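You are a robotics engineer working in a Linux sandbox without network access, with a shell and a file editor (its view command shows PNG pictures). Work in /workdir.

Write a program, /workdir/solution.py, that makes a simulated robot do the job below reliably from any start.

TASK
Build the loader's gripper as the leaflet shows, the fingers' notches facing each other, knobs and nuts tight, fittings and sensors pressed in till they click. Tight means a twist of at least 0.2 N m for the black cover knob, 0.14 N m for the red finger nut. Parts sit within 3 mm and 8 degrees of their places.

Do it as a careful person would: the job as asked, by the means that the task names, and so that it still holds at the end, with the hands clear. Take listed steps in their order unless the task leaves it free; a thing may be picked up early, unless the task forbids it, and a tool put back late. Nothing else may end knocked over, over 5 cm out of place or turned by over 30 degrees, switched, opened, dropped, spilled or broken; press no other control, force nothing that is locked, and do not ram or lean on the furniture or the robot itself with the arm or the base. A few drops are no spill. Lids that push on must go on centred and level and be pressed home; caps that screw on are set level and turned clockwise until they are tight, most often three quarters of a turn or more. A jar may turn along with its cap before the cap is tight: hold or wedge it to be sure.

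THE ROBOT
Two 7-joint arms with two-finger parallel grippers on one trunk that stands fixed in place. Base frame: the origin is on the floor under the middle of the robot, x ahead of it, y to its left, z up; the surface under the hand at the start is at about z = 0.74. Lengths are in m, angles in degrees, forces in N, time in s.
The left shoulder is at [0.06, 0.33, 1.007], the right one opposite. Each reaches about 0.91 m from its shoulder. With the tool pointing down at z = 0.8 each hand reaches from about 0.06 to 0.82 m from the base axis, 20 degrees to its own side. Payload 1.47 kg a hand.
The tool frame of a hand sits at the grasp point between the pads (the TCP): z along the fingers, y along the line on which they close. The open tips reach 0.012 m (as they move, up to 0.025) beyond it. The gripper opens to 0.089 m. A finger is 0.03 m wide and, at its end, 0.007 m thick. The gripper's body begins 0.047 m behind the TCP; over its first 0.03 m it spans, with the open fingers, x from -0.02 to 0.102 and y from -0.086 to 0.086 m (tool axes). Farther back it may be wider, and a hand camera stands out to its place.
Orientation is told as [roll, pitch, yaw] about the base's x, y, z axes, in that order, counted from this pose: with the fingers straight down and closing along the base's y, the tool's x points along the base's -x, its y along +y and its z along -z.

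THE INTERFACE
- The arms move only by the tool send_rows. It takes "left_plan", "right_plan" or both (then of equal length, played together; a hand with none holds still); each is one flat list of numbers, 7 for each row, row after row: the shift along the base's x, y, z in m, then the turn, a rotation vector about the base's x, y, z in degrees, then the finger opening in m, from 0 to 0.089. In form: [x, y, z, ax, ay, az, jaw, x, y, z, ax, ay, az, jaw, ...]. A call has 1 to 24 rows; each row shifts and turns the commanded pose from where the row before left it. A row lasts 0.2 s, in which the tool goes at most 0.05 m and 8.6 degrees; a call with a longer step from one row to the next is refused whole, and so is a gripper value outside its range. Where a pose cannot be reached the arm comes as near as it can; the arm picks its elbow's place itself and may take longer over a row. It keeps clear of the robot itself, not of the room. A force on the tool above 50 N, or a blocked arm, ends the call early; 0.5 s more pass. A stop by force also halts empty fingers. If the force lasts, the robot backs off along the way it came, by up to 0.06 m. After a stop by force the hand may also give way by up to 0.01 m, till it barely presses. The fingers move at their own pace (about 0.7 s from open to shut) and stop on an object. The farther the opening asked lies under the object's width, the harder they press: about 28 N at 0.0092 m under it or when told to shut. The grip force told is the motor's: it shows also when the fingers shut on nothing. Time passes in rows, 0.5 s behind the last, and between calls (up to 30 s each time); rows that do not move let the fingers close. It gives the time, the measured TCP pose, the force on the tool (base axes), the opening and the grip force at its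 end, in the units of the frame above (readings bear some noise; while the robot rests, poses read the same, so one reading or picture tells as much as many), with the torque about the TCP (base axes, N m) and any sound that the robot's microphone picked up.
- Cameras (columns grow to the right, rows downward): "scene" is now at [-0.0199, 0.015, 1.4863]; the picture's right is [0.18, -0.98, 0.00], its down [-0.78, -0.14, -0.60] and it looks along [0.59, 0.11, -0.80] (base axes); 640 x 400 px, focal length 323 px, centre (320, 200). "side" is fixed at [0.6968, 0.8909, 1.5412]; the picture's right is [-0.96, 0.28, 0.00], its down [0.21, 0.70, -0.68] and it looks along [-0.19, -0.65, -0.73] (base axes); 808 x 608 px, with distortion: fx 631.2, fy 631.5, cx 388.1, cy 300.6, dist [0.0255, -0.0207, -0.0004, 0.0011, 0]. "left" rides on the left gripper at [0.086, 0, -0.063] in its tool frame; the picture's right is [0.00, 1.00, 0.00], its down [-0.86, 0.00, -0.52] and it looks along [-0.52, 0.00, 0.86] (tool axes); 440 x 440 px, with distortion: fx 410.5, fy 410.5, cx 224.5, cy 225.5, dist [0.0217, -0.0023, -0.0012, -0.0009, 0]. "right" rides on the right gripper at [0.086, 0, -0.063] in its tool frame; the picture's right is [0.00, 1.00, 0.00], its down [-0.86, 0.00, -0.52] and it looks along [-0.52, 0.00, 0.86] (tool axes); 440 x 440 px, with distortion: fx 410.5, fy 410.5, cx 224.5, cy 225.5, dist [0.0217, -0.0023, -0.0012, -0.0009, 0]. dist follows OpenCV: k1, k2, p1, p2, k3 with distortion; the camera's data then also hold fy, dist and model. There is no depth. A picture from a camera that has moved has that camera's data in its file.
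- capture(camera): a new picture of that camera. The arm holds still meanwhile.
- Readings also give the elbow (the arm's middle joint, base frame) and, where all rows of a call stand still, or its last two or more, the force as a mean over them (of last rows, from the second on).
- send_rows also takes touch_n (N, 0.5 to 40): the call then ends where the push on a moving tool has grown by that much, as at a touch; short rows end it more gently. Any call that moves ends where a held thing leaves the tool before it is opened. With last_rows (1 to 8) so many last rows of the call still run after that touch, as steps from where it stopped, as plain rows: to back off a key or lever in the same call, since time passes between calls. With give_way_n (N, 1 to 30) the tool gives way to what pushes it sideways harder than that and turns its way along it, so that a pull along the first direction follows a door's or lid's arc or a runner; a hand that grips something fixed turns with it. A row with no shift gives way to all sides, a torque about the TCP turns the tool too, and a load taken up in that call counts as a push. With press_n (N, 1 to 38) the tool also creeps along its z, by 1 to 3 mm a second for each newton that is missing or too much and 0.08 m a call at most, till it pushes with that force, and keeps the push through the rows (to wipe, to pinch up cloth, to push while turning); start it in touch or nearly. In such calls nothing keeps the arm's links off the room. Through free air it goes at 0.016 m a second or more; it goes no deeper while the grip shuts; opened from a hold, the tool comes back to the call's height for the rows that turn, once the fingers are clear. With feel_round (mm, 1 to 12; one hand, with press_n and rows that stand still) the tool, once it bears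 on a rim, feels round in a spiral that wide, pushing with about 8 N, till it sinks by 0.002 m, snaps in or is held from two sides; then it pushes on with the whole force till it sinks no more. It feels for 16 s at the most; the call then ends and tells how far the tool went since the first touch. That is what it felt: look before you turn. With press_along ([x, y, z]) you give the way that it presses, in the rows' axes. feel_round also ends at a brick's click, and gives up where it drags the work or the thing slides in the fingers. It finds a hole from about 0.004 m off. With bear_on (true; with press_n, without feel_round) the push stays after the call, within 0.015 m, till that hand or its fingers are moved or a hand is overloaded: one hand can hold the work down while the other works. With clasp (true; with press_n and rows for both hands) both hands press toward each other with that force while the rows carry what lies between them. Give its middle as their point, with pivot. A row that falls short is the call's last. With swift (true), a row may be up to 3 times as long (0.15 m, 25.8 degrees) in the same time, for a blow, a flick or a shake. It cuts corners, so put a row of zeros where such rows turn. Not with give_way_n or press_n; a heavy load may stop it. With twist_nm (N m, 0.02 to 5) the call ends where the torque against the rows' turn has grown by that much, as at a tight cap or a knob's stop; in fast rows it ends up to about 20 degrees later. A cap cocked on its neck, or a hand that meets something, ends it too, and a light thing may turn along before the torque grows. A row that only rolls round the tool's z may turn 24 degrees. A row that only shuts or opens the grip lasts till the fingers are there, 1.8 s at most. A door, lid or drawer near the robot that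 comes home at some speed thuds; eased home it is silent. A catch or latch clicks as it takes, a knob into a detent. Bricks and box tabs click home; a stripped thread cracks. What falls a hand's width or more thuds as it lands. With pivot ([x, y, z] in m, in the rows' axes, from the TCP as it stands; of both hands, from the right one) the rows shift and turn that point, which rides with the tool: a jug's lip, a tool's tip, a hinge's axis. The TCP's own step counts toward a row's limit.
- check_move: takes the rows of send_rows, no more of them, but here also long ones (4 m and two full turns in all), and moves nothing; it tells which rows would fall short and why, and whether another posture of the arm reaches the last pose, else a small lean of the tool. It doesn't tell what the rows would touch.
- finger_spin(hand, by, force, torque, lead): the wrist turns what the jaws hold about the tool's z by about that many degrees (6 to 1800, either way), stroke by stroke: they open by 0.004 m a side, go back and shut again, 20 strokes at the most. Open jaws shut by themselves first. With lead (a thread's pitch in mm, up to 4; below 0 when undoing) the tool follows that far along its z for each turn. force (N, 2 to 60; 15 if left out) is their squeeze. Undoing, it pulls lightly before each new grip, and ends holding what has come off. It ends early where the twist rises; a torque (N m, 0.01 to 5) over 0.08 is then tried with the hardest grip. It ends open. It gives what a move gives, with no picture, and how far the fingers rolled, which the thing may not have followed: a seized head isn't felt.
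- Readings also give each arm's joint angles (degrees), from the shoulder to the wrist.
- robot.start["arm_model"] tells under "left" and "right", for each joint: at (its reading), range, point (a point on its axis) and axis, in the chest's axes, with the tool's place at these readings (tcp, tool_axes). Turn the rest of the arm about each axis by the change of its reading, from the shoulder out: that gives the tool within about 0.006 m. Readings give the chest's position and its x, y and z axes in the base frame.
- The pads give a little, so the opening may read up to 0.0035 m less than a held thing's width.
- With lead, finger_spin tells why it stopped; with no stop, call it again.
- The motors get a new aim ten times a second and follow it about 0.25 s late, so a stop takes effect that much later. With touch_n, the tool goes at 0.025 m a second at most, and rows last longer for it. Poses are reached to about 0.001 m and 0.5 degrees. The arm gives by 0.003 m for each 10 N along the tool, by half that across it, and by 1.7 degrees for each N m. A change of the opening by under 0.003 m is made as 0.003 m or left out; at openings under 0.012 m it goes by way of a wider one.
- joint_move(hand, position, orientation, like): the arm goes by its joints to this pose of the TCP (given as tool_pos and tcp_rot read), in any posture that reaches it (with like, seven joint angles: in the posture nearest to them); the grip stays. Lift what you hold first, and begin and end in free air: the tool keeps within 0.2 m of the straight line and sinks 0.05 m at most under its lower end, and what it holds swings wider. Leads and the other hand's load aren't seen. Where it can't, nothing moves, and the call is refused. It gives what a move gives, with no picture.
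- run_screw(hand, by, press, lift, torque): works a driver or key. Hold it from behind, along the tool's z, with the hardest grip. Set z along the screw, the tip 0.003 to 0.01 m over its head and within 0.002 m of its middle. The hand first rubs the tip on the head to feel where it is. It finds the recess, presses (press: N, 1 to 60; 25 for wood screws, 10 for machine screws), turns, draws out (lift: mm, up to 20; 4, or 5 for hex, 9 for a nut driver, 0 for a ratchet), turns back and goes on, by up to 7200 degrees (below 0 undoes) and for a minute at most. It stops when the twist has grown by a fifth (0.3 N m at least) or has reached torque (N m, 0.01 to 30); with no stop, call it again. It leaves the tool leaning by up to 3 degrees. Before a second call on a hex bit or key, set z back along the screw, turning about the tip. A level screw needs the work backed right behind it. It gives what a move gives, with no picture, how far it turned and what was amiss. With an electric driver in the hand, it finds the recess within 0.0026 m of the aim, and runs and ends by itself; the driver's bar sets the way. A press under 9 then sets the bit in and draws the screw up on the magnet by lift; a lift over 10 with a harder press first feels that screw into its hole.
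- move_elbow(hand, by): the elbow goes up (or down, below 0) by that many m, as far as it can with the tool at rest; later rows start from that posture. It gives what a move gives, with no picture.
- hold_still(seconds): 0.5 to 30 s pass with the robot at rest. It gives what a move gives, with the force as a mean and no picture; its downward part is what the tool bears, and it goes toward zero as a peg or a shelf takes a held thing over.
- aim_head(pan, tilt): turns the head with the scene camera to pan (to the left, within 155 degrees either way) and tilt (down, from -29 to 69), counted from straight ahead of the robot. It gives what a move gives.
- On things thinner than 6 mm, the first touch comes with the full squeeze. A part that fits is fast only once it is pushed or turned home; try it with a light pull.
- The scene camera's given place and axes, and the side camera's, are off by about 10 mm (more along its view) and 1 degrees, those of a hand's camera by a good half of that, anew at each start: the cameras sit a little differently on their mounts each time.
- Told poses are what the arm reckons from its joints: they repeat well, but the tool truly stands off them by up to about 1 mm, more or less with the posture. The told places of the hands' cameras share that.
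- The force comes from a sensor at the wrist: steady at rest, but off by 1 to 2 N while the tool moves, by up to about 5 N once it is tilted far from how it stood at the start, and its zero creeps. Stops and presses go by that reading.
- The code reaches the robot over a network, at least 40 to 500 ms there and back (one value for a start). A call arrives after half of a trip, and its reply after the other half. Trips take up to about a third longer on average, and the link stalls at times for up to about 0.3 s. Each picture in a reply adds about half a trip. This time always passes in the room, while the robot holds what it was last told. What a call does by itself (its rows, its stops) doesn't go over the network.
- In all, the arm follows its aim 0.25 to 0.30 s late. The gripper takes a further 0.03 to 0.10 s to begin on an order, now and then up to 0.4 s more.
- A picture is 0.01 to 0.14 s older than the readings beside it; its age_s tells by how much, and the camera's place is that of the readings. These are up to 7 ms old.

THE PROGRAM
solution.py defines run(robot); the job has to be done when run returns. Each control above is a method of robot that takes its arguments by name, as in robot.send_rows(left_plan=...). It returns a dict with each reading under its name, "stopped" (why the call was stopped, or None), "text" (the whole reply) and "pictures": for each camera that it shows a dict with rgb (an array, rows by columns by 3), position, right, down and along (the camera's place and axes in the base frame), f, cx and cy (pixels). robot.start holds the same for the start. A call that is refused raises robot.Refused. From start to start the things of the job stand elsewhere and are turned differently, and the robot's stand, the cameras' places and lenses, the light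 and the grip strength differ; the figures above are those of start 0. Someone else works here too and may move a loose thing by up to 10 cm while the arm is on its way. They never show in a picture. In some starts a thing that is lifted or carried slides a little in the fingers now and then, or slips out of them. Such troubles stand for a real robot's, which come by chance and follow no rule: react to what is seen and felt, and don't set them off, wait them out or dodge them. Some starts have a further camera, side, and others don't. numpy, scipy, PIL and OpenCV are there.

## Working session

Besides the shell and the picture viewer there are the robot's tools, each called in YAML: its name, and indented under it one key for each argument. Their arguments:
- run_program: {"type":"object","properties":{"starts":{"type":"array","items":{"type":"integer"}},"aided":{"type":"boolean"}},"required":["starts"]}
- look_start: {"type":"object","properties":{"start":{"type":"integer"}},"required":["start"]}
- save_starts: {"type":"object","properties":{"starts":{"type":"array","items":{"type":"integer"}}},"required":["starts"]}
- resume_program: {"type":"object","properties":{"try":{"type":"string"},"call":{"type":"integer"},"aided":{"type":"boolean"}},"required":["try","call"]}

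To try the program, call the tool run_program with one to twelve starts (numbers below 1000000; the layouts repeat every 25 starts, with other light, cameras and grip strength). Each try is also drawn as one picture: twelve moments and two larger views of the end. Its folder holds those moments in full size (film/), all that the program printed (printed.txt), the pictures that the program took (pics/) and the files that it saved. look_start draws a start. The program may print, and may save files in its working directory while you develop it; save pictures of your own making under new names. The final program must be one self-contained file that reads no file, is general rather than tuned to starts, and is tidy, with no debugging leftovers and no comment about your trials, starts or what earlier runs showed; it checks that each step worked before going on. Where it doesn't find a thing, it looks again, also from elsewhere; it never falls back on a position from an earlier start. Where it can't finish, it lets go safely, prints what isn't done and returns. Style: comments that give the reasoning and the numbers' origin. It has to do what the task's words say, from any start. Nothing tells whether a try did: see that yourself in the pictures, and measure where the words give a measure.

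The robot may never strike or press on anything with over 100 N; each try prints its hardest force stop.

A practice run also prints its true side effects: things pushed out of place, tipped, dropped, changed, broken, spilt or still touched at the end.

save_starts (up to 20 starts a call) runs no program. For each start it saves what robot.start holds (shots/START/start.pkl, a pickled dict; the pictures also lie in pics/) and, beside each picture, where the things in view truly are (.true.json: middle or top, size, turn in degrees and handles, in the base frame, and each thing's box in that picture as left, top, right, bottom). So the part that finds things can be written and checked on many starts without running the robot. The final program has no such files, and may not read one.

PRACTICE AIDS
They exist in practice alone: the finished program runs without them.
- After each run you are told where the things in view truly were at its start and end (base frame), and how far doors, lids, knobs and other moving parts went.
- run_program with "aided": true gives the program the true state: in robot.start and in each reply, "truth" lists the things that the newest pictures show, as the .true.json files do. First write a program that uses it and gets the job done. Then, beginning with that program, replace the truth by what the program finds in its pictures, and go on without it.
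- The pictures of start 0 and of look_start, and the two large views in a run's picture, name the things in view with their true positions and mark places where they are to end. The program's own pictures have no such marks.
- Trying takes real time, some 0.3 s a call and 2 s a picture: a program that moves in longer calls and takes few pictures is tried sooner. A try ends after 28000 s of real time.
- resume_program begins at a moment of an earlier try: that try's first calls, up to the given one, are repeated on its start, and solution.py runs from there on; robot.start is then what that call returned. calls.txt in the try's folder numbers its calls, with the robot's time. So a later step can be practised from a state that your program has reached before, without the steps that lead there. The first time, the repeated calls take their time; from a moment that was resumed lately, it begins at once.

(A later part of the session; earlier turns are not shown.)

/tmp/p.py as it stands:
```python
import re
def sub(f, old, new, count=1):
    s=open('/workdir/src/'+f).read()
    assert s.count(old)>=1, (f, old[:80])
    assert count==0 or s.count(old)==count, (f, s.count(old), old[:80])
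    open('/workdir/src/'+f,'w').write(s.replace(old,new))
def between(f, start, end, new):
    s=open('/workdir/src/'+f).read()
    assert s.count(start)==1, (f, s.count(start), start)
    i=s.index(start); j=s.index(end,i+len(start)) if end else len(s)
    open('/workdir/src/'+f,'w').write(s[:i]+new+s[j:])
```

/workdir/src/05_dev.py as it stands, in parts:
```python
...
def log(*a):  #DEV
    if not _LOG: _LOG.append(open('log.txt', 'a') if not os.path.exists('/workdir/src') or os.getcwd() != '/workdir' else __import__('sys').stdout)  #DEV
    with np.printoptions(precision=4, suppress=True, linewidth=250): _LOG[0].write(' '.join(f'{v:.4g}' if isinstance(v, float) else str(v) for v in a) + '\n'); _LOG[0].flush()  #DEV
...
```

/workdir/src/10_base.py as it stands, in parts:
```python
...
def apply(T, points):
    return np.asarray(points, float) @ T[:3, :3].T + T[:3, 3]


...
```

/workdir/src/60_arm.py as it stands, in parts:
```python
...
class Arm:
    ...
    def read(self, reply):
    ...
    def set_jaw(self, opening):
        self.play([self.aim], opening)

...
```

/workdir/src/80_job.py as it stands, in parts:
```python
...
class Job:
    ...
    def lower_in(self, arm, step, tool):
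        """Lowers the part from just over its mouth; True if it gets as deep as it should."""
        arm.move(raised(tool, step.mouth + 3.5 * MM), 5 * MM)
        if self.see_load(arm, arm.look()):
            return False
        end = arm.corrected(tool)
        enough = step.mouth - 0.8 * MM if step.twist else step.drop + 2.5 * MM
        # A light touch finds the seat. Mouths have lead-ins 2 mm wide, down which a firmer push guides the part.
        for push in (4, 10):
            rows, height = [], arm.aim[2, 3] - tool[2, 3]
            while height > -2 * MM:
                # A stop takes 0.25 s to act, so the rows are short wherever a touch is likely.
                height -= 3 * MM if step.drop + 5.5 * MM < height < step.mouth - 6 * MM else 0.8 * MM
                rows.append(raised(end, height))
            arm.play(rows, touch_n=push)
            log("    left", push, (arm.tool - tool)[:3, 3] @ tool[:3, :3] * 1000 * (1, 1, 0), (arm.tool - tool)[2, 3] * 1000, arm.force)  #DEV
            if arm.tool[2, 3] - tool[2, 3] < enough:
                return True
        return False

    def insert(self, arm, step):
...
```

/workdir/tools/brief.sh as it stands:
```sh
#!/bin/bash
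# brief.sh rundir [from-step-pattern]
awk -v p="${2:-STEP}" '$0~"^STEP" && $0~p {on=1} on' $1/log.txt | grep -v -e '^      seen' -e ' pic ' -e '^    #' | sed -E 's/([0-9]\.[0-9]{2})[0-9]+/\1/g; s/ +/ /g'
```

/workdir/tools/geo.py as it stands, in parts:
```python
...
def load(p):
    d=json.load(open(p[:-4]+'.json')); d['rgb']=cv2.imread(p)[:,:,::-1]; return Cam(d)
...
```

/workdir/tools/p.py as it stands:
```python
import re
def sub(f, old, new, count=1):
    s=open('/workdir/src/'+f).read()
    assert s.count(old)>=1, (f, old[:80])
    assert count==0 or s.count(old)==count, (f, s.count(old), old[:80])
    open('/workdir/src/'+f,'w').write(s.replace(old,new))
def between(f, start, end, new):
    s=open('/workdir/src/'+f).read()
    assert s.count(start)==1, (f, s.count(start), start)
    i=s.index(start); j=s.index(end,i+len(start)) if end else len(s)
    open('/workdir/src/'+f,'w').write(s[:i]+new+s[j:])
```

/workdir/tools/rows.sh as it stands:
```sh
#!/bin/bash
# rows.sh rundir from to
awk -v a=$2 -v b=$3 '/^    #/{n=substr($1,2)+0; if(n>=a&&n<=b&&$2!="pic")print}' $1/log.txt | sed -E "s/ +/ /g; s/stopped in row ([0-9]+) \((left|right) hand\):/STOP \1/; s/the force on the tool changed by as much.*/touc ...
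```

```bash
cd /workdir && tools/rows.sh runs/019_start43 1 110 170 | head -100
```

```text
 #2 t=3.1 l joints [-28. -44. -7. 148. 15. 51. -42.] [379.4 500.4 1061.7] [0.3, 31.1, -179.7] e [-0.1 0.4 -0. ] F [0.5 0.4 0.1] Mz -0.04 w 0.0888 j7=-42 
 #3 t=6.1 r joints [-28. -44. -7. 148. 15. 51. -42.] [379.2 -500.4 1061.3] [-0.1, 31.1, 180.0] e [-0.3 -0.4 -0.4] F [0.2 0.2 -0.1] Mz -0.02 w 0.0888 j7=-42 
 #5 t=7.6 l 1 [379.3 500. 1061.7] [0.2, 31.1, -179.9] e [-0.2 -0. -0. ] F [0.1 0.6 0. ] Mz -0.05 w 0.0888 j7=-42 
 #6 t=10.7 l joints [-19. 17. 3. 92. 12. 42. -23.] [709.3 500.1 1061.6] [0.1, 31.1, -180.0] e [-0.2 0.1 -0.1] F [0. 0.4 -0.1] Mz -0.02 w 0.0888 j7=-23 
 #8 t=13.6 l joints [6. 12. -1. 99. -4. 38. 7.] [709.7 281. 1061.5] [0.2, 31.2, -180.0] e [0.2 1. -0.2] F [0.4 0.5 -0.1] Mz -0.03 w 0.0888 j7=7 
 #10 t=15.6 l joints [29. 25. -4. 80. -15. 48. 33.] [709.4 60.8 1061.1] [0.1, 30.9, -179.8] e [-0.1 0.8 -0.6] F [0.2 0.6 0. ] Mz -0.06 w 0.0888 j7=33 
 #12 t=19.0 l joints [42. -28. 7. 136. -25. 53. 61.] [380.1 60.1 1061.5] [0.0, 30.9, 179.9] e [0.6 0.1 -0.2] F [0. 0.3 -0.3] Mz -0.03 w 0.0888 j7=61 
 #14 t=21.5 l joints [9. -57. 3. 156. -4. 51. 13.] [380. 280.1 1061.3] [0.2, 30.9, -179.7] e [0.5 0.1 -0.4] F [0.2 0.5 -0.4] Mz -0.03 w 0.0888 j7=13 
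 #16 t=24.1 l joints [-28. -44. -7. 148. 15. 51. -42.] [379.6 499.9 1062. ] [0.0, 30.9, 179.8] e [0.2 -0.1 0.3] F [0.1 0.3 -0.1] Mz -0.02 w 0.0888 j7=-42 
 #18 t=25.6 r 1 [379.1 -499.8 1061.3] [-0.1, 31.0, -179.9] e [-0.4 0.2 -0.4] F [0.1 -0.1 0. ] Mz 0 w 0.0888 j7=-42 
 #19 t=27.8 r joints [-19. 17. 3. 92. 12. 42. -23.] [709.6 -499.9 1062. ] [0.3, 30.8, -179.7] e [0.1 0.1 0.3] F [0.6 -0.2 0.1] Mz 0.01 w 0.0888 j7=-23 
 #21 t=30.7 r joints [6. 12. -1. 99. -4. 38. 7.] [709. -281.7 1060.8] [0.1, 30.9, -179.8] e [-0.5 -1.7 -0.9] F [0. 0.1 0.2] Mz -0.01 w 0.0888 j7=7 
 #23 t=32.7 r joints [29. 25. -4. 80. -15. 48. 33.] [709.7 -61.4 1061.1] [0.1, 30.9, -180.0] e [0.3 -1.4 -0.6] F [0.2 -0.1 0.1] Mz 0.02 w 0.0888 j7=33 
 #25 t=36.2 r joints [42. -28. 7. 136. -25. 53. 61.] [380.5 -59.6 1061.7] [-0.2, 30.8, 179.8] e [1. 0.4 -0.1] F [-0.2 -0.2 -0.1] Mz 0.01 w 0.0888 j7=61 
 #27 t=38.6 r joints [9. -57. 3. 156. -4. 51. 13.] [379.5 -279.3 1061.6] [-0.1, 30.9, 179.7] e [0. 0.7 -0.1] F [-0.1 0.1 0.4] Mz -0.02 w 0.0888 j7=13 
 #29 t=64.9 r joints [33. 7. -2. 109. -18. 44. 42.] [581.8 -56.7 1016.1] [-0.1, 25.0, 180.0] e [0.2 -0.6 -0.2] F [0.3 0. 0. ] Mz 0 w 0.0888 j7=42 
 #31 t=69.1 r joints [27. 29. 1. 85. 3. 62. -39.] [609.4 -29.1 926. ] [0.1, 4.9, -115.0] e [-0. -0.1 0.1] F [0.3 0. 0. ] Mz 0 w 0.0888 j7=-38 
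 #33 t=73.6 r joints [27. 28. -1. 87. -5. 66. 93.] [609.6 -83.2 925.9] [-0.1, 4.9, 114.9] e [0.2 -0.1 0.1] F [-0.1 0.4 0. ] Mz 0 w 0.0888 j7=93 
 #35 t=78.0 r joints [-28. -44. -7. 148. 15. 51. -42.] [379.2 -499.9 1061.5] [-0.3, 30.9, 179.7] e [-0.3 0.1 -0.2] F [0.2 -0.2 0.1] Mz 0.01 w 0.0888 j7=-41 
 #36 t=81.7 l joints [45. 20. -4. 90. -19. 52. 50.] [582.1 -55.1 1016.2] [0.1, 25.1, 179.9] e [0.5 0.9 -0. ] F [0.2 0.7 -0.2] Mz -0.05 w 0.0888 j7=50 
 #38 t=85.3 l joints [36. 41. -1. 64. -4. 75. 101.] [609.2 -29.2 925.9] [0.1, 5.1, -115.0] e [-0.3 -0.2 0. ] F [0.6 0.1 0.1] Mz 0.01 w 0.0888 j7=100 
 #40 t=89.7 l joints [36. 44. 1. 61. 2. 71. -29.] [609.6 -83.3 926.1] [0.2, 4.8, 115.2] e [0.1 -0.2 0.3] F [0.4 -0.2 0.1] Mz 0 w 0.0888 j7=-28 
 #42 t=105.9 l joints [39. 34. 0. 87. -8. 47. -12.] [585.9 -81.2 885.9] [-8.9, 10.0, 122.7] e [0.4 0.2 0.5] F [0.5 0.1 -0.2] Mz 0 w 0.0888 j7=-13 
 #43 t=107.2 l joints [42. 30. -1. 99. -12. 35. -4.] [563.2 -77.3 864. ] [-11.5, 14.3, 125.2] e [0.3 -0.3 0.9] F [0.2 0.4 -0.1] Mz -0.02 w 0.0888 j7=-4 
 #44 t=109.2 l joints [52. 3. -7. 147. -26. -1. 26.] [383.9 -41.2 863. ] [0.0, 30.9, 135.0] e [-1.1 -0.3 -0.1] F [0.1 0.1 -0.3] Mz 0 w 0.0888 j7=26 
 #46 t=112.6 l 1 [384.7 -41.4 862.8] [0.0, 30.8, 134.9] e [-0.3 -0.5 -0.3] F [0.2 0. -0.3] Mz -0.01 w 0.0288 j7=25 
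 #47 t=113.8 l joints [53. 10. -8. 140. -23. 5. 23.] [407.1 -43.3 837.2] [-3.1, 25.5, 135.2] e [-0.1 -0.5 0.1] F [-0.4 0. -0.6] Mz 0.02 w 0.0288 j7=24 
 #48 t=115.4 l joints [50. 18. -2. 119. -5. 37. 8.] [423.1 -58.9 834.1] [-3.2, 6.5, 136.0] e [-0.4 0.1 -0.3] F [0.1 0.1 0.2] Mz 0 w 0.0288 j7=9 
 #49 t=116.6 l joints [48. 22. 0. 112. 0. 45. 3.] [413.5 -70.1 826.8] [-0.1, 0.2, 135.0] e [-0.2 -0.5 -0.1] F [0.3 0. -0.1] Mz 0 w 0.0288 j7=4 
 #50 t=117.8 l 2 [413.8 -70. 808.9] [-0.1, -0.1, 135.0] e [0.1 -0.4 -0.3] F [0.2 -0.1 0.2] Mz 0 w 0.0288 j7=4 
 #52 t=119.6 l 2 [413.9 -69. 791.3] [-0.1, 0.0, 135.0] e [-0.3 0.1 0.1] F [0.3 0. 0.2] Mz 0 w 0.0288 j7=4 
 #53 t=121.8 l 7 {'touch_n': 5} [414.8 -70.2 779.2] [-0.1, 0.0, 135.0] e [0.2 -0.7 0. ] F [0.3 -0.2 0.2] Mz 0 w 0.0288 j7=4 
 #54 t=123.2 l 1 [414.8 -69.8 779.4] [-0.1, 0.0, 135.0] e [0.2 -0.3 0.2] F [0.5 0. -0.1] Mz 0 w 0.0168 j7=4 
 #56 t=125.5 l 4 [415.1 -69.9 841.9] [-0.1, 0.0, 135.0] e [0.5 -0.5 0.6] F [0.6 -0.4 -0.5] Mz 0 w 0.0168 j7=4 
 #57 t=127.4 l joints [35. 48. 0. 66. -0. 66. 4.] [611.1 -54.6 849.2] [0.1, 0.3, 148.8] e [-0.3 -0.1 -0.2] F [0. 0.2 -0.7] Mz 0 w 0.0168 j7=4 
 #58 t=128.5 l joints [34. 49. -0. 64. -0. 67. 4.] [621.2 -50. 852.1] [-0.1, 0.1, 149.5] e [0.4 -0.2 0.5] F [0.2 0.1 -0.7] Mz 0 w 0.0168 j7=4 
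 #60 t=130.2 l 1 [619.5 -50.1 846. ] [-0.1, 0.2, 149.5] e [-0.5 -0.5 0.2] F [0.2 0.3 -0.3] Mz 0 w 0.0168 j7=4 
 #61 t=131.3 l 1 [619.5 -49.9 841.6] [-0.1, 0.2, 149.5] e [-0.5 -0.3 0.3] F [0.1 0.2 -0.9] Mz 0 w 0.0168 j7=4 
 #63 t=138.0 l 24 {'touch_n': 4} [620.2 -49.6 815.3] [-0.1, 0.2, 149.5] e [0. -0.4 2. ] F [0.6 0.1 0.4] Mz 0 w 0.0168 j7=4 STOP 24 touch
 #64 t=139.2 l 1 [620.2 -49.5 815.2] [-0.1, 0.2, 149.5] e [0. 0.1 -0.1] F [0.4 0.3 -0.1] Mz 0 w 0.024 j7=4 
 #65 t=140.9 l 4 [620.4 -49.4 860.7] [-0.1, 0.2, 149.5] e [0.2 0.2 0.4] F [0. 0.3 0.1] Mz 0 w 0.024 j7=4 
 #67 t=143.6 l 1 [620.3 -49.4 860.2] [-0.1, 0.2, 149.5] e [0.1 0.2 -0.1] F [0.3 0.2 -0.1] Mz 0 w 0.0888 j7=4 
 #68 t=145.9 l joints [6. 18. -2. 116. 10. 35. -20.] [619.1 275. 860.4] [2.5, 12.4, 162.9] e [-0.6 0.2 0.1] F [0.1 -0.1 -0.3] Mz 0 w 0.0888 j7=-21 
 #69 t=147.4 l joints [-4. 2. -6. 140. 25. 22. -42.] [530.6 405.3 860.3] [2.9, 19.8, 170.7] e [-0.8 0. -0. ] F [0.4 0.4 -0.3] Mz -0.02 w 0.0888 j7=-42 
 #70 t=149.6 l joints [-11. -17. -8. 147. 19. 30. -40.] [477.8 450.3 935.9] [2.3, 23.7, 174.3] e [0.6 -0.3 -0.4] F [0.1 0.5 -0.4] Mz -0.03 w 0.0888 j7=-40 
 #71 t=151.1 l joints [-24. -38. -7. 149. 16. 45. -41.] [405. 490.2 1030.9] [0.7, 29.3, 178.8] e [0.2 -0.2 0.4] F [0.3 0. -0.4] Mz 0 w 0.0888 j7=-41 
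 #72 t=152.4 l joints [-28. -44. -7. 148. 15. 51. -42.] [379.9 499.4 1061.9] [-0.1, 31.2, -179.9] e [0.4 -0.6 0.2] F [0. 0.5 -0.2] Mz -0.04 w 0.0888 j7=-41 
 #73 t=153.9 r joints [-18. -30. -7. 153. 22. 33. -52.] [438.5 -466.7 975. ] [2.0, 29.3, -167.9] e [-0. -0.2 -0.2] F [0.2 -0.3 0.2] Mz 0.02 w 0.0888 j7=-52 
 #74 t=155.3 r joints [-7. -14. -9. 151. 34. 21. -65.] [481.5 -432.4 907.1] [3.2, 28.2, -159.4] e [0.5 -0.1 -0.1] F [-0.1 -0.2 -0.1] Mz 0.01 w 0.0888 j7=-64 
 #75 t=156.7 r joints [-2. 0. -0. 136. 35. 25. -70.] [563.9 -325.8 903. ] [4.4, 26.6, -140.2] e [0. 0.8 -0.7] F [0.2 -0.1 0.2] Mz 0.02 w 0.0888 j7=-70 
 #76 t=158.6 r joints [17. 25. 9. 102. 29. 37. -73.] [615.2 -8.9 903.3] [1.9, 28.4, -102.7] e [-0.6 1. -0.4] F [0.2 -0.1 0.3] Mz 0.02 w 0.0888 j7=-73 
 #77 t=159.8 r joints [27. 34. 11. 89. 29. 43. -74.] [575.9 119.8 904.2] [0.1, 30.8, -90.0] e [0.6 0.1 0.5] F [0.3 0.1 0.4] Mz 0.01 w 0.0888 j7=-73 
 #79 t=162.9 r 1 [574.7 119.3 903.4] [0.1, 31.0, -90.1] e [-0.6 -0.5 -0.2] F [0.2 0.3 0.1] Mz 0.02 w 0.0255 j7=-73 
 #80 t=164.6 r joints [41. 54. -0. 58. -0. 68. -56.] [580. 124.7 832.3] [-0.1, 0.1, -82.4] e [0.1 0.4 0.2] F [-0.1 0. 0.3] Mz 0.01 w 0.0255 j7=-57 
 #82 t=166.3 r 2 [579.6 124.1 814.6] [-0.1, 0.1, -82.4] e [-0.1 -0.2 0.5] F [0.1 0.1 0.3] Mz 0 w 0.0255 j7=-57 
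 #83 t=169.7 r 13 {'touch_n': 5} [579.4 125.5 787.3] [-0.1, 0.1, -82.4] e [-0.5 0.5 -0.9] F [0.1 -0.1 0.3] Mz 0 w 0.0255 j7=-57 
 #84 t=171.2 r 1 [579.6 125.7 787.8] [-0.1, 0.1, -82.4] e [-0.3 0.7 -0.4] F [0.1 0.1 0.3] Mz -0.01 w 0.0141 j7=-57 
 #86 t=173.4 r 4 [580. 125.3 849.3] [-0.2, 0.0, -82.4] e [0.1 0.3 -0.4] F [0. 0.5 -2.7] Mz -0.01 w 0.0141 j7=-56 
 #87 t=176.4 r joints [36. 47. -0. 66. 0. 67. 40.] [607.6 59.3 862.4] [0.0, -0.2, 175.0] e [0.1 -0.4 -0.4] F [-0.1 0. -2.5] Mz 0 w 0.0141 j7=40 
 #88 t=179.0 r joints [31. 42. -0. 74. -0. 64. 121.] [620.6 2.7 865.9] [0.1, 0.1, 89.6] e [-0.2 0.1 -0. ] F [0.2 0.2 -2.5] Mz 0.01 w 0.0141 j7=121 
 #90 t=180.9 r 1 [619.8 2.8 859.5] [0.1, 0.1, 89.7] e [-0.2 -0.4 -0.4] F [-0.1 0.2 -2.3] Mz 0 w 0.0141 j7=121 
 #91 t=182.7 r 5 [620. 3.5 839. ] [0.0, 0.1, 89.7] e [0. 0.3 -0.4] F [0.3 0.1 -2.4] Mz 0 w 0.0141 j7=121 
 #93 t=188.7 r 20 {'touch_n': 4} [620.3 3. 824. ] [0.0, 0.1, 89.7] e [0.3 -0.1 2.7] F [0.1 0.1 -1.8] Mz 0.01 w 0.0141 j7=120 STOP 20 touch
 #94 t=189.9 r 1 [620.4 3. 824.1] [0.1, 0.1, 89.7] e [0.1 0. 0.1] F [0. -0.1 0.1] Mz -0.01 w 0.0216 j7=120 
 #95 t=191.6 r 4 [619.7 2.7 868.8] [0.0, 0.1, 89.7] e [-0.6 -0.3 -0.2] F [-0.1 0.1 -0.1] Mz -0.01 w 0.0216 j7=120 
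 #97 t=194.4 r 1 [619.5 2.7 868.4] [0.1, 0.1, 89.7] e [-0.8 -0.3 -0.5] F [0.1 -0.1 0. ] Mz 0 w 0.0888 j7=120 
 #98 t=197.9 r joints [43. 16. -2. 117. 30. 43. -8.] [431.9 65.3 869.2] [-20.5, 3.4, -153.3] e [-0.4 0.3 0.3] F [0.1 0.1 0. ] Mz 0 w 0.0888 j7=-7 
 #99 t=200.5 r joints [51. -1. -4. 141. 50. 34. -88.] [324.1 40.4 869.5] [-6.1, 29.4, -87.0] e [0. -0.2 0.6] F [0.7 -0.1 0.1] Mz 0.04 w 0.0888 j7=-88 
 #100 t=201.7 r joints [51. -9. -4. 144. 46. 36. -93.] [308.1 33.2 903.7] [0.1, 30.8, -75.0] e [-0.3 0.4 0.1] F [0.4 0.4 0. ] Mz 0.03 w 0.0888 j7=-93 
 #102 t=204.5 r 1 [308.3 33.2 903.4] [-0.1, 30.8, -75.0] e [-0.1 0.4 -0.2] F [0.3 0. -0.2] Mz 0.02 w 0.0255 j7=-93 
 #103 t=206.2 r joints [54. 10. -0. 130. 18. 37. -72.] [318.2 67.5 831.8] [-2.2, 11.1, -69.0] e [0.2 0.2 -0.3] F [0.1 0. 0.2] Mz 0 w 0.0255 j7=-71 
 #104 t=207.6 r joints [57. 16. -0. 121. 0. 43. -57.] [332. 86.2 832.2] [0.2, -0.1, -66.5] e [0.1 0.2 0.1] F [0.3 -0.1 0.2] Mz 0 w 0.0255 j7=-57 
 #106 t=209.3 r 2 [331.5 85.2 814.1] [0.1, 0.0, -66.5] e [-0.3 -0.9 0. ] F [0.3 0.2 0.2] Mz 0 w 0.0255 j7=-57 
 #107 t=212.7 r 13 {'touch_n': 5} [332. 87.8 788.2] [0.1, 0.0, -66.5] e [-0.2 0.5 0. ] F [0.1 -0.1 0.1] Mz 0 w 0.0255 j7=-56 
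 #108 t=214.0 r 1 [331.8 87.5 788.2] [0.1, 0.0, -66.5] e [-0.4 0.2 0. ] F [-0.5 -0.5 0.6] Mz 0.02 w 0.0141 j7=-57 
 #110 t=216.0 r 2 [331.9 87.7 820. ] [0.3, 0.0, -66.5] e [-0.3 0.4 0.2] F [-0.2 0.2 -2.3] Mz 0 w 0.0141 j7=-56 
```

```bash
cd /workdir && tools/brief.sh runs/019_start49 'right rack' | head -90; tools/rows.sh runs/019_start49 0 9999 | grep -c -i stop
```

```text
STEP 2 right rack at #92 call 91 real 231
 plan left 0.15 8.53e-07 [ 0.62 -0.00 0.77] 0.02
 pregrasp rack 0.76 [0.31 0.88 0. ] 0.17
 load rack 0.61 [-0.35 -0.23 -0.07] [-0.01 -0.00 -0.24]
 free rack 0.77 0.80 [-0.10 -0.29 0.14] [ 0.02 -0.27 0.06] 
 load rack 0.77 [-0.02 -0.20 -0.00] [ 0.00 -0.00 -0.00 ]
 error [0.07 0.08 0.21] [ 0.02 -0.05 0.02] (np.float64(0.73), 547)
 free rack 0.75 0.78 [-0.04 0.20 0.15] [-0.02 -0.17 0.05] 
 load rack 0.75 [ 0.01 0.08 -0.00] [-0.01 -0.00 0.00]
 left 4 [-0.12 0.33 0. ] -0.39 [ 0.4 -0.5 -1.8]
 error [ 0.09 -0.08 0.45] [ 0.01 -0.04 0.01] (np.float64(0.77), 561)
 sits right rack 0.84 [ 0.49 -0.19 0.14] [-0.15 -0.13 0.03]
STEP 3 cover at #119 call 118 real 258
 plan left 0.23 0 [0.62 0.04 0.78 ] 0.07
 pregrasp cover 0.91 [0.36 0.04 0. ] -0.02
 load cover 0.91 [-0.25 -0.20 -0.14] [-0.00 0.06 -0.03]
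 free cover 0.91 0.91 [0.04 0.00 0.07] [ 0.00 0.01 -0.00] 
 load cover 0.91 [0.04 0.00 0.03] [ 0.00 0.01 -0.00]
 error [-0.77 0.28 0.92 ] [-0.01 0.07 -0.11] (np.float64(0.12), 498)
 free cover 0.93 0.93 [-0.05 0.00 -0.00 ] [-0.00 -0.04 -0.00] 
 load cover 0.93 [-0.03 0.00 -0.01] [-0.00 -0.00 -0.00]
 left 4 [ 0.27 -0.08 -0. ] 0.45 [-0.2 -0.3 -0.1]
 error [-0.23 0.00 0.25] [-0.04 -0.00 0.01 ] (np.float64(0.82), 319)
 sits cover 0.87 [0.19 0.10 0.04] [-0.00 -0.08 -0.03]
STEP 4 left knob at #147 call 146 real 296
 plan left 0.05 8.53e-07 [0.62 0.14 0.79 ] 0.04
 pregrasp knob 0.62 [ 0.61 -0.45 0. ] -0.19
 load knob 0.60 [-0.32 -0.45 0.02] [-0.00 0.02 0.01 ]
 free knob 0.63 0.64 [ 0.97 0.00 -0.53] [ 0.00 -1.43 -0.02 ] 
 load knob 0.63 [0.02 0.07 0.05] [-0.00 0.00 0.00]
 error [-0.49 0.08 0.09] [-0.01 -0.04 -0.01] (np.float64(0.74), 222)
 free knob 0.62 0.64 [ 0.86 -0.09 -0.48] [-0.01 -1.65 -0.03] 
 load knob 0.62 [-0.01 0.00 0.01] [-0.00 0.00 0.00]
 left 4 [-0.21 0.16 -0. ] 7.57 [-0.1 0.2 -0.3]
 twists [0.16 0.15 0.24 0.26 0.27 0.19 0.28 0.22 0.17 0.29 0.41] 0.01 height 0.68 8
 error [-0.47 -0.28 0.43] [-0.01 -0.02 -0.03] (np.float64(0.78), 237)
 sits left knob 0.69 [ 0.08 0.25 -0.49] [ 0.19 -0.71 -21.08]
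STEP 5 right knob at #229 call 228 real 439
 plan left 0.03 0 [ 0.61 -0.04 0.79 ] 0.04
 pregrasp knob 0.64 [0.65 0.43 0. ] 0.38
 load knob 0.65 [-0.42 -0.01 0.03] [-0.00 0.02 -0.02]
 free knob 0.67 0.70 [-0.00 -0.01 0.52] [-0.01 -2.35 -0.01] 
 load knob 0.67 [0.05 0.03 0.07] [-0.00 -0.00 0.00]
 error [0.09 0.14 0.22] [-0.02 -0.01 -0.03] (np.float64(0.68), 385)
 free knob 0.67 0.68 [ 0.29 -0.04 0.08] [-0.00 -1.65 -0. ] 
 load knob 0.67 [0.01 0.04 0.04 ] [-0.00 0.00 0.00 ]
 left 4 [-0.35 0.08 -0. ] 6.94 [-1.4 0.1 0. ]
 twists [0.14 0.18 0.2 0.27 0.3 0.29 0.3 0.23 0.21 0.3 0.32] 0.02 height 0.00 8
 error [-0.03 0.06 0.28] [-0.01 -0.00 -0.01] (np.float64(0.69), 386)
 sits right knob 0.73 [ 0.03 -0.09 -0.81] [ -0.88 -1.44 -18.08 ]
STEP 6 left riser at #308 call 307 real 553
 plan right 2.28 10 [0.62 0.10 0.79] 0.03
 pregrasp riser 0.82 [0.27 0.34 0. ] -0.25
 load riser 0.80 [-0.89 0.39 0.05] [-0.00 0.01 0.01]
 free riser 0.80 0.88 [-0.62 -0.13 0.76 ] [ 0.00 -0.62 -0.01] 
 load riser 0.80 [-0.04 -0.07 0.03] [-0.00 0.00 0.00]
 error [-0.05 -0.26 0.16] [ 0.01 -0.00 0.00 ] (np.float64(0.86), 355)
 rack 0.73 [-0.00 -0.01 0. ] at [ 0.57 -0.24 -0. ]
 free riser 0.76 0.80 [-0.48 -0.08 0.53] [ 0.00 -0.23 -0.00] 
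 load riser 0.76 [-0.08 -0.04 0.00] [-0.00 0.00 0.00]
 left 4 [ 3.50 -0.02 -0. ] 22.56 [ 0.1 -0.2 0.6]
 left 10 [ 4.22 0.67 -0. ] 22.16 [-0.4 -0.2 0.2]
 free riser 0.82 0.88 [-0.53 -0.04 0.75] [ 0.00 -0.66 -0.01] 
 load riser 0.82 [-0.00 0.00 0.07] [-0.00 0.00 0.00]
 error [ 0.08 -0.37 0.16] [ 0.01 -0.00 -0.01] (np.float64(0.85), 352)
 rack 0.77 [ 0.01 -0.01 0. ] at [ 1.54 -0.80 -0. ]
 free riser 0.78 0.81 [-0.31 0.07 0.37] [ 0.01 -0.28 -0.00] 
 load riser 0.78 [-0.06 -0.03 0.01] [-0.00 0.00 0.00]
 left 4 [ 3.08 0.21 -0. ] 22.06 [ 0.2 -0.2 0.2]
 left 10 [0.62 0.25 0. ] -0.83 [-3. -1.6 2.6]
 error [ 0.30 -0.55 0.16] [0.00 0.02 0.00] (np.float64(0.86), 368)
 rack 0.78 [-0.15 0.12 -0. ] at [ 2.75 -0.65 0. ]
 sits left riser 0.86 [-0.18 -0.04 -0.97] [-0.95 0.09 -0.04]
STEP 7 right riser at #349 call 348 real 597
11
```

```bash
cd /workdir && tools/rows.sh runs/019_start49 318 349 230; grep -h '^    left' runs/019_*/log.txt | sed -E 's/[][]/ /g' | awk '{d=sqrt($3*$3+$4*$4); if(d>1.5 || $2==10) print}' | head -40
```

```text
 #318 t=507.5 r joints [-4. 27. -1. 113. 3. 11. -6.] [706.2 -389.3 860.9] [2.1, 30.0, 179.3] e [-0.4 0.2 -0. ] F [0.2 0.9 0.3] Mz -0.06 w 0.0887 j7=-6 
 #319 t=508.4 r joints [1. 32. -0. 104. -0. 13. 1.] [748.2 -322.5 861.2] [0.3, 30.8, -179.8] e [0.5 1. 0.3] F [1.1 0.6 1.5] Mz -0.03 w 0.0887 j7=2 
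 #321 t=510.4 r 1 [747.6 -323.7 860.9] [0.1, 31.0, -179.9] e [-0.1 -0.2 -0. ] F [-0.1 0.8 0.6] Mz -0.07 w 0.0377 j7=2 
 #322 t=511.5 r joints [1. 43. -0. 88. -1. 27. 5.] [773.3 -324.5 825.8] [-1.1, 22.6, 176.4] e [-0.4 -0.8 0.1] F [-0.1 0.8 0.2] Mz -0.05 w 0.0377 j7=4 
 #323 t=512.8 r joints [1. 54. -1. 62. -1. 54. 11.] [786. -323.7 825.3] [-0.1, 9.9, 171.4] e [-0.4 -0.5 -0.4] F [0.2 0.4 0.3] Mz -0.01 w 0.0377 j7=9 
 #324 t=514.5 r 2 [786.6 -323. 799.4] [-0.1, 9.9, 171.4] e [0.2 0.2 0. ] F [0.1 0.4 0.5] Mz -0.01 w 0.0377 j7=10 
 #326 t=515.6 r 2 [786.3 -323.2 781.7] [-0.1, 9.9, 170.9] e [0.4 0.2 0.3] F [0.3 0.1 0.3] Mz 0 w 0.0377 j7=10 
 #327 t=517.6 r 7 {'touch_n': 5} [787. -323.3 768.9] [0.0, 9.9, 170.9] e [0.8 -0.1 -0.5] F [0.4 0.3 0.6] Mz -0.01 w 0.0377 j7=10 
 #328 t=518.9 r 1 [787.1 -323.1 770.5] [-0.1, 9.9, 170.9] e [0.9 0.1 1.1] F [0.7 0.2 1.7] Mz -0.01 w 0.0261 j7=10 
 #330 t=520.9 r 6 [786.5 -323.3 869.5] [0.0, 9.8, 170.9] e [0.2 -0.1 -0.1] F [0.4 0.4 -0.7] Mz -0.01 w 0.0261 j7=10 
 #331 t=521.8 r joints [4. 50. -2. 56. 1. 64. 7.] [785.2 -300. 900.2] [0.4, 9.3, 176.0] e [-0. -0.7 -1.8] F [0.6 0.4 -0.7] Mz -0.02 w 0.0261 j7=7 
 #332 t=523.0 r joints [11. 51. -1. 57. 2. 63. -7.] [773. -203.2 883.6] [0.2, 8.8, -163.9] e [0.3 1.2 -0.2] F [0.6 0.7 -0.1] Mz -0.01 w 0.0261 j7=-7 
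 #333 t=524.7 r joints [34. 50. 3. 59. 7. 66. -57.] [619.7 102.6 884.4] [-0.1, 9.9, -90.5] e [-0.3 -0.1 0.6] F [0.4 0.4 0.6] Mz 0 w 0.0261 j7=-56 
 #335 t=526.3 r 2 [620.1 102.6 870.1] [0.0, 9.9, -90.0] e [-0.2 0.2 0. ] F [0. 0.5 0.3] Mz -0.01 w 0.0261 j7=-57 
 #336 t=527.6 r 4 [620.3 102.7 854.9] [0.0, 9.8, -89.9] e [0. 0.3 -0.2] F [-0.1 0.8 0.4] Mz -0.02 w 0.0261 j7=-57 
 #338 t=530.9 r 24 {'touch_n': 4} [620.3 102. 849.1] [0.0, 9.8, -89.9] e [-0.1 -0.2 24.3] F [0.1 -0.2 0.6] Mz 0.02 w 0.0261 j7=-57 STOP 12 touch
 #339 t=533.0 r 17 {'touch_n': 10} [621. 102.8 848.7] [0.0, 9.8, -90.0] e [0.6 0.6 24.2] F [-0.4 -0.2 0.2] Mz -0.02 w 0.0261 j7=-57 STOP 8 touch
 #340 t=534.3 r 3 [620.3 102.6 884.2] [-0.3, 10.0, -90.0] e [-0.7 -0.2 0.2] F [0.5 0.5 -0.1] Mz 0 w 0.0261 j7=-57 
 #342 t=535.9 r 2 [621. 103. 870.6] [-0.3, 10.0, -90.0] e [-0. -0.3 0.4] F [0.6 0.4 0.3] Mz 0 w 0.0261 j7=-57 
 #343 t=537.3 r 4 [620.2 103.6 855.7] [-0.3, 10.0, -90.0] e [-0.8 0.3 0.5] F [0. 0.5 0.1] Mz 0 w 0.0261 j7=-57 
 #345 t=540.7 r 24 {'touch_n': 4} [621.3 102.6 848.8] [-0.3, 10.0, -90.0] e [-0.6 -0.7 23.8] F [0.2 -0.2 0.2] Mz 0 w 0.0261 j7=-57 STOP 13 touch
 #346 t=544.8 r 17 {'touch_n': 10} [621.3 104.1 825.9] [-0.4, 9.9, -90.0] e [-0.6 0.8 1.7] F [-3. -1.6 2.6] Mz -0.02 w 0.0261 j7=-57 
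 #347 t=546.1 r 1 [621.3 104.1 826. ] [-0.3, 10.0, -90.0] e [-0.6 0.8 1.8] F [0.2 0.5 0.3] Mz 0 w 0.0331 j7=-57 
 #348 t=547.5 r 4 [622.1 103.7 869.3] [-0.3, 10.0, -90.0] e [0.2 0.4 0.1] F [-0.2 0.3 0.4] Mz -0.01 w 0.0331 j7=-57 
    left 10  1.1051 0.2107 0.      -0.9812  0.3 0.4 2.6 
    left 10   0.2131 -1.0251 -0.      10.53  -0.1 -0.3 -2.8 
    left 10   0.509   0.2192 -0.      10.23   0.2  0.7 -1.1 
    left 10  -0.2099  0.6782  0.      -0.1049  -0.7  1.   3.2 
    left 10  0.2489 0.168  0.      -0.3641   0.2 -0.6  1.3 
    left 10  0.1498 0.1373 0.      -0.3902  -1.6  0.1  1.3 
    left 10   0.1411  0.1077 -0.      22.76  -0.8  0.1  0.4 
    left 10  -0.5918 -0.4114  0.      -0.5143  -0.1 -0.1  1.8 
    left 10   0.6544  0.2437 -0.      23.62  -0.5 -0.8  0.  
    left 10  -0.3932 -0.1913 -0.      22.34  -0.4 -0.5 -0.1 
    left 10  -1.0204 -0.3796  0.      -0.2186  -0.9 -0.3  2.9 
    left 10   0.8112 -0.2879  0.      -0.3731  -1.7 -0.6  4.1 
    left 10  -0.7431  0.0458  0.      -0.21  -1.  -0.8  3.6 
    left 4  -2.0366  0.1166 -0.      3.919  -0.3  0.1  1.1 
    left 4  -5.0206  0.4953 -0.      10.32  -0.3  0.   0.2 
    left 10  -2.8952  0.4894 -0.      4.723  -0.3 -0.3  0.9 
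    left 10  0.0483 0.2078 0.      -0.6477  -1.8  0.9  3.6 
    left 10  -0.475  -0.3987  0.      -0.1891  -1.   1.6  3.7 
    left 10  0.9432 0.3597 0.      -0.006612  -1.5  1.5  3.7 
    left 10  -1.4407 -0.1315 -0.      2.977  -0.5  2.8  1.3 
    left 4   3.6891  0.2684 -0.      22.94  -0.2 -0.5  0.1 
    left 10   4.2456  0.6666 -0.      22.74  -0.5 -1.1  0.1 
    left 10  -0.0103 -0.8522 -0.      23.11  0.4 0.8 0.4 
    left 10  0.1484 0.7675 0.      -0.2356  -2.2  1.6  3.5 
    left 4   3.5081 -0.0226 -0.      22.56   0.1 -0.2  0.6 
    left 10   4.2274  0.6785 -0.      22.16  -0.4 -0.2  0.2 
    left 4   3.0817  0.2172 -0.      22.06   0.2 -0.2  0.2 
    left 10  0.6299 0.258  0.      -0.8357  -3.  -1.6  2.6 
```

```bash
cd /workdir && for d in runs/019_*; do tools/brief.sh $d | awk -v d=$d '/^STEP/{step=$0; n=0; buf=""} /^ (left|rack|sits)/{buf=buf "\n   " $0} /^ left 10/{n++} /^ sits/{ if(n>=2 || (n>=1 && buf ~ /left 10[^\n]*\] (2[0-9]|1[0-9])\./)) print d, step, buf; n=0}'; done | cut -c1-150
```

```text
runs/019_start26 STEP 2 right rack at #103 call 102 real 262 
    left 4 [ 0.50 0.47 -0. ] 10.73 [-0.4 -0.5 -2.8]
    left 10 [ 0.21 -1.02 -0. ] 10.53 [-0.1 -0.3 -2.8]
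    left 4 [-0.48 0.07 0. ] -0.37 [ 0.1 -0.1 -2.4]
    sits right rack 0.85 [-0.03 -0.03 0.03] [-0.16 -0.06 0.12]
runs/019_start37 STEP 8 left notched finger at #381 call 380 real 639 
    rack 0.82 [-0.29 0.09 -0. ] at [ 0.35 -0.33 -0. ]
    left 4 [-0.28 0.02 -0. ] 11.03 [0.1 0.8 0. ]
    left 10 [ 0.50 0.21 -0. ] 10.23 [ 0.2 0.7 -1.1]
    rack 0.85 [-0.05 0.05 -0. ] at [-0.51 -0.44 0. ]
    left 4 [ 0.02 -0.09 -0. ] 11.2 [0.1 0.7 0. ]
    left 10 [-0.20 0.67 0. ] -0.10 [-0.7 1. 3.2]
    rack 0.79 [ 0.33 0.02 -0. ] at [-0.41 -0.34 0. ]
    sits left notched finger 0.79 [-0.18 -0.06 -0.15] [ 0.03 -0.07 -0.17 ]
runs/019_start40 STEP 6 left riser at #302 call 301 real 556 
    rack 0.85 [-0.00 -0.01 0. ] at [ 0.12 -0.35 -0. ]
    left 4 [ 0.04 0.80 -0. ] 23.26 [-0.3 0.1 0.2]
    left 10 [ 0.14 0.10 -0. ] 22.76 [-0.8 0.1 0.4]
    rack 0.87 [-0.00 -0.01 0. ] at [ 0.06 -0.51 -0. ]
    left 4 [-0.12 0.00 -0. ] 22.09 [-0.3 -0.2 -0.3]
    left 10 [-0.59 -0.41 0. ] -0.51 [-0.1 -0.1 1.8]
    rack 0.76 [-0.21 -0.06 0. ] at [ 0.05 -0.73 -0. ]
    sits left riser 0.78 [0.14 0.19 0.16] [-0.44 -0.53 -0.21]
runs/019_start40 STEP 7 right riser at #335 call 334 real 599 
    rack 0.82 [-0.00 0.01 0. ] at [ 0.54 0.52 -0. ]
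    left 4 [-0.24 0.64 -0. ] 23.72 [-0.1 -0.3 0.3]
    left 10 [ 0.65 0.24 -0. ] 23.62 [-0.5 -0.8 0. ]
    rack 0.83 [-0.03 0.00 0. ] at [-0.46 0.62 -0. ]
    left 4 [-0.39 0.20 -0. ] 23.14 [-0.3 -0.4 0.1]
    left 10 [-0.39 -0.19 -0. ] 22.34 [-0.4 -0.5 -0.1]
    rack 0.83 [-0.00 0.00 0. ] at [-0.59 0.59 -0. ]
    left 4 [ 0.57 0.13 -0. ] 22.68 [-0.5 0.4 0.2]
    left 10 [-1.02 -0.37 0. ] -0.21 [-0.9 -0.3 2.9]
    rack 0.81 [-0.19 -0.21 0. ] at [ 0.94 0.44 -0. ]
    sits right riser 0.86 [-0.31 0.36 0.05] [ 0.33 0.35 -0.27]
runs/019_start46 STEP 7 right riser at #338 call 337 real 603 
    rack 0.82 [-0.01 0.00 0. ] at [ 0.05 0.44 -0. ]
    left 4 [ 3.68 0.26 -0. ] 22.94 [-0.2 -0.5 0.1]
    left 10 [ 4.24 0.66 -0. ] 22.74 [-0.5 -1.1 0.1]
    rack 0.81 [-0.01 0.01 0. ] at [-0.62 0.72 -0. ]
    left 4 [0.46 0.13 0. ] -0.61 [-0.9 -0.8 3.7]
    rack 0.76 [ 0.19 -0.29 0. ] at [-1.45 0.66 -0. ]
    sits right riser 0.82 [ 0.41 -0.29 -0.23] [ 0.14 -0.92 -0.16]
runs/019_start48 STEP 6 left riser at #343 call 342 real 629 
    rack 0.80 [-0.01 0.00 0. ] at [ 0.14 -0.31 -0. ]
    left 4 [ 0.49 -0.95 -0. ] 23.71 [0.5 0.7 0.5]
    left 10 [-0.01 -0.85 -0. ] 23.11 [0.4 0.8 0.4]
    rack 0.82 [-0.00 -0.01 0. ] at [-0.11 -0.83 -0. ]
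    left 4 [-0.65 -0.72 0. ] -0.43 [-1.2 0.9 4.6]
    rack 0.76 [-0.02 -0.06 0. ] at [-0.27 -0.62 -0. ]
    sits left riser 0.82 [-0.05 0.50 -0.92] [-0.10 0.22 -0.56]
runs/019_start49 STEP 6 left riser at #308 call 307 real 553 
    rack 0.73 [-0.00 -0.01 0. ] at [ 0.57 -0.24 -0. ]
    left 4 [ 3.50 -0.02 -0. ] 22.56 [ 0.1 -0.2 0.6]
    left 10 [ 4.22 0.67 -0. ] 22.16 [-0.4 -0.2 0.2]
    rack 0.77 [ 0.01 -0.01 0. ] at [ 1.54 -0.80 -0. ]
    left 4 [ 3.08 0.21 -0. ] 22.06 [ 0.2 -0.2 0.2]
    left 10 [0.62 0.25 0. ] -0.83 [-3. -1.6 2.6]
    rack 0.78 [-0.15 0.12 -0. ] at [ 2.75 -0.65 0. ]
    sits left riser 0.86 [-0.18 -0.04 -0.97] [-0.95 0.09 -0.04]
```

```bash
cd /workdir && cat > /tmp/e.py <<'EOF'
exec(open('/workdir/tools/p.py').read())
sub('80_job.py','for push in (4, 10):','for push in (4, 10, 12):')
sub('80_job.py','''            if arm.tool[2, 3] - tool[2, 3] < enough:
                return True
''','''            if arm.tool[2, 3] - tool[2, 3] < enough:
                return True
            end[:2, 3] = arm.tool[:2, 3]  # the next push goes on from where this one has guided the part
''')
EOF
python3 /tmp/e.py
cat > exp/drop.py <<'EOF'

# ---- dev only: drops parts on purpose, to practise the rescue
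_DROP = dict(rng=None, done=set(), p=0.45)
_follow, _mount = Arm.follow_postures, Job.mount
def _mount2(self, step):
    _DROP['step'] = step.name
    if _DROP['rng'] is None: _DROP['rng'] = np.random.default_rng(int(self.robot.start['pictures']['scene']['rgb'].sum()))
    return _mount(self, step)
def _follow2(self, path, postures):
    rng = _DROP['rng']
    if self.load and _DROP['step'] not in _DROP['done']:
        _DROP['done'].add(_DROP['step'])
        if rng.random() < _DROP['p']:
            k = int(rng.integers(1, len(path)))
            _follow(self, path[:k + 1], postures[:k + 1])
            load, self.load, jaw = self.load, None, self.jaw
            log("INJECT", load.kind.name, k, len(path), apply(self.tool @ load.local, load.kind.middle) * 1000)
            self.set_jaw(self.width + 0.005)
            self.load = load
            self.set_jaw(jaw)
            return _follow(self, path[k:], postures[k:])
    return _follow(self, path, postures)
Arm.follow_postures, Job.mount = _follow2, _mount2
EOF
python3 tools/build.py exp/drop.py
```

```text
2474 lines
```

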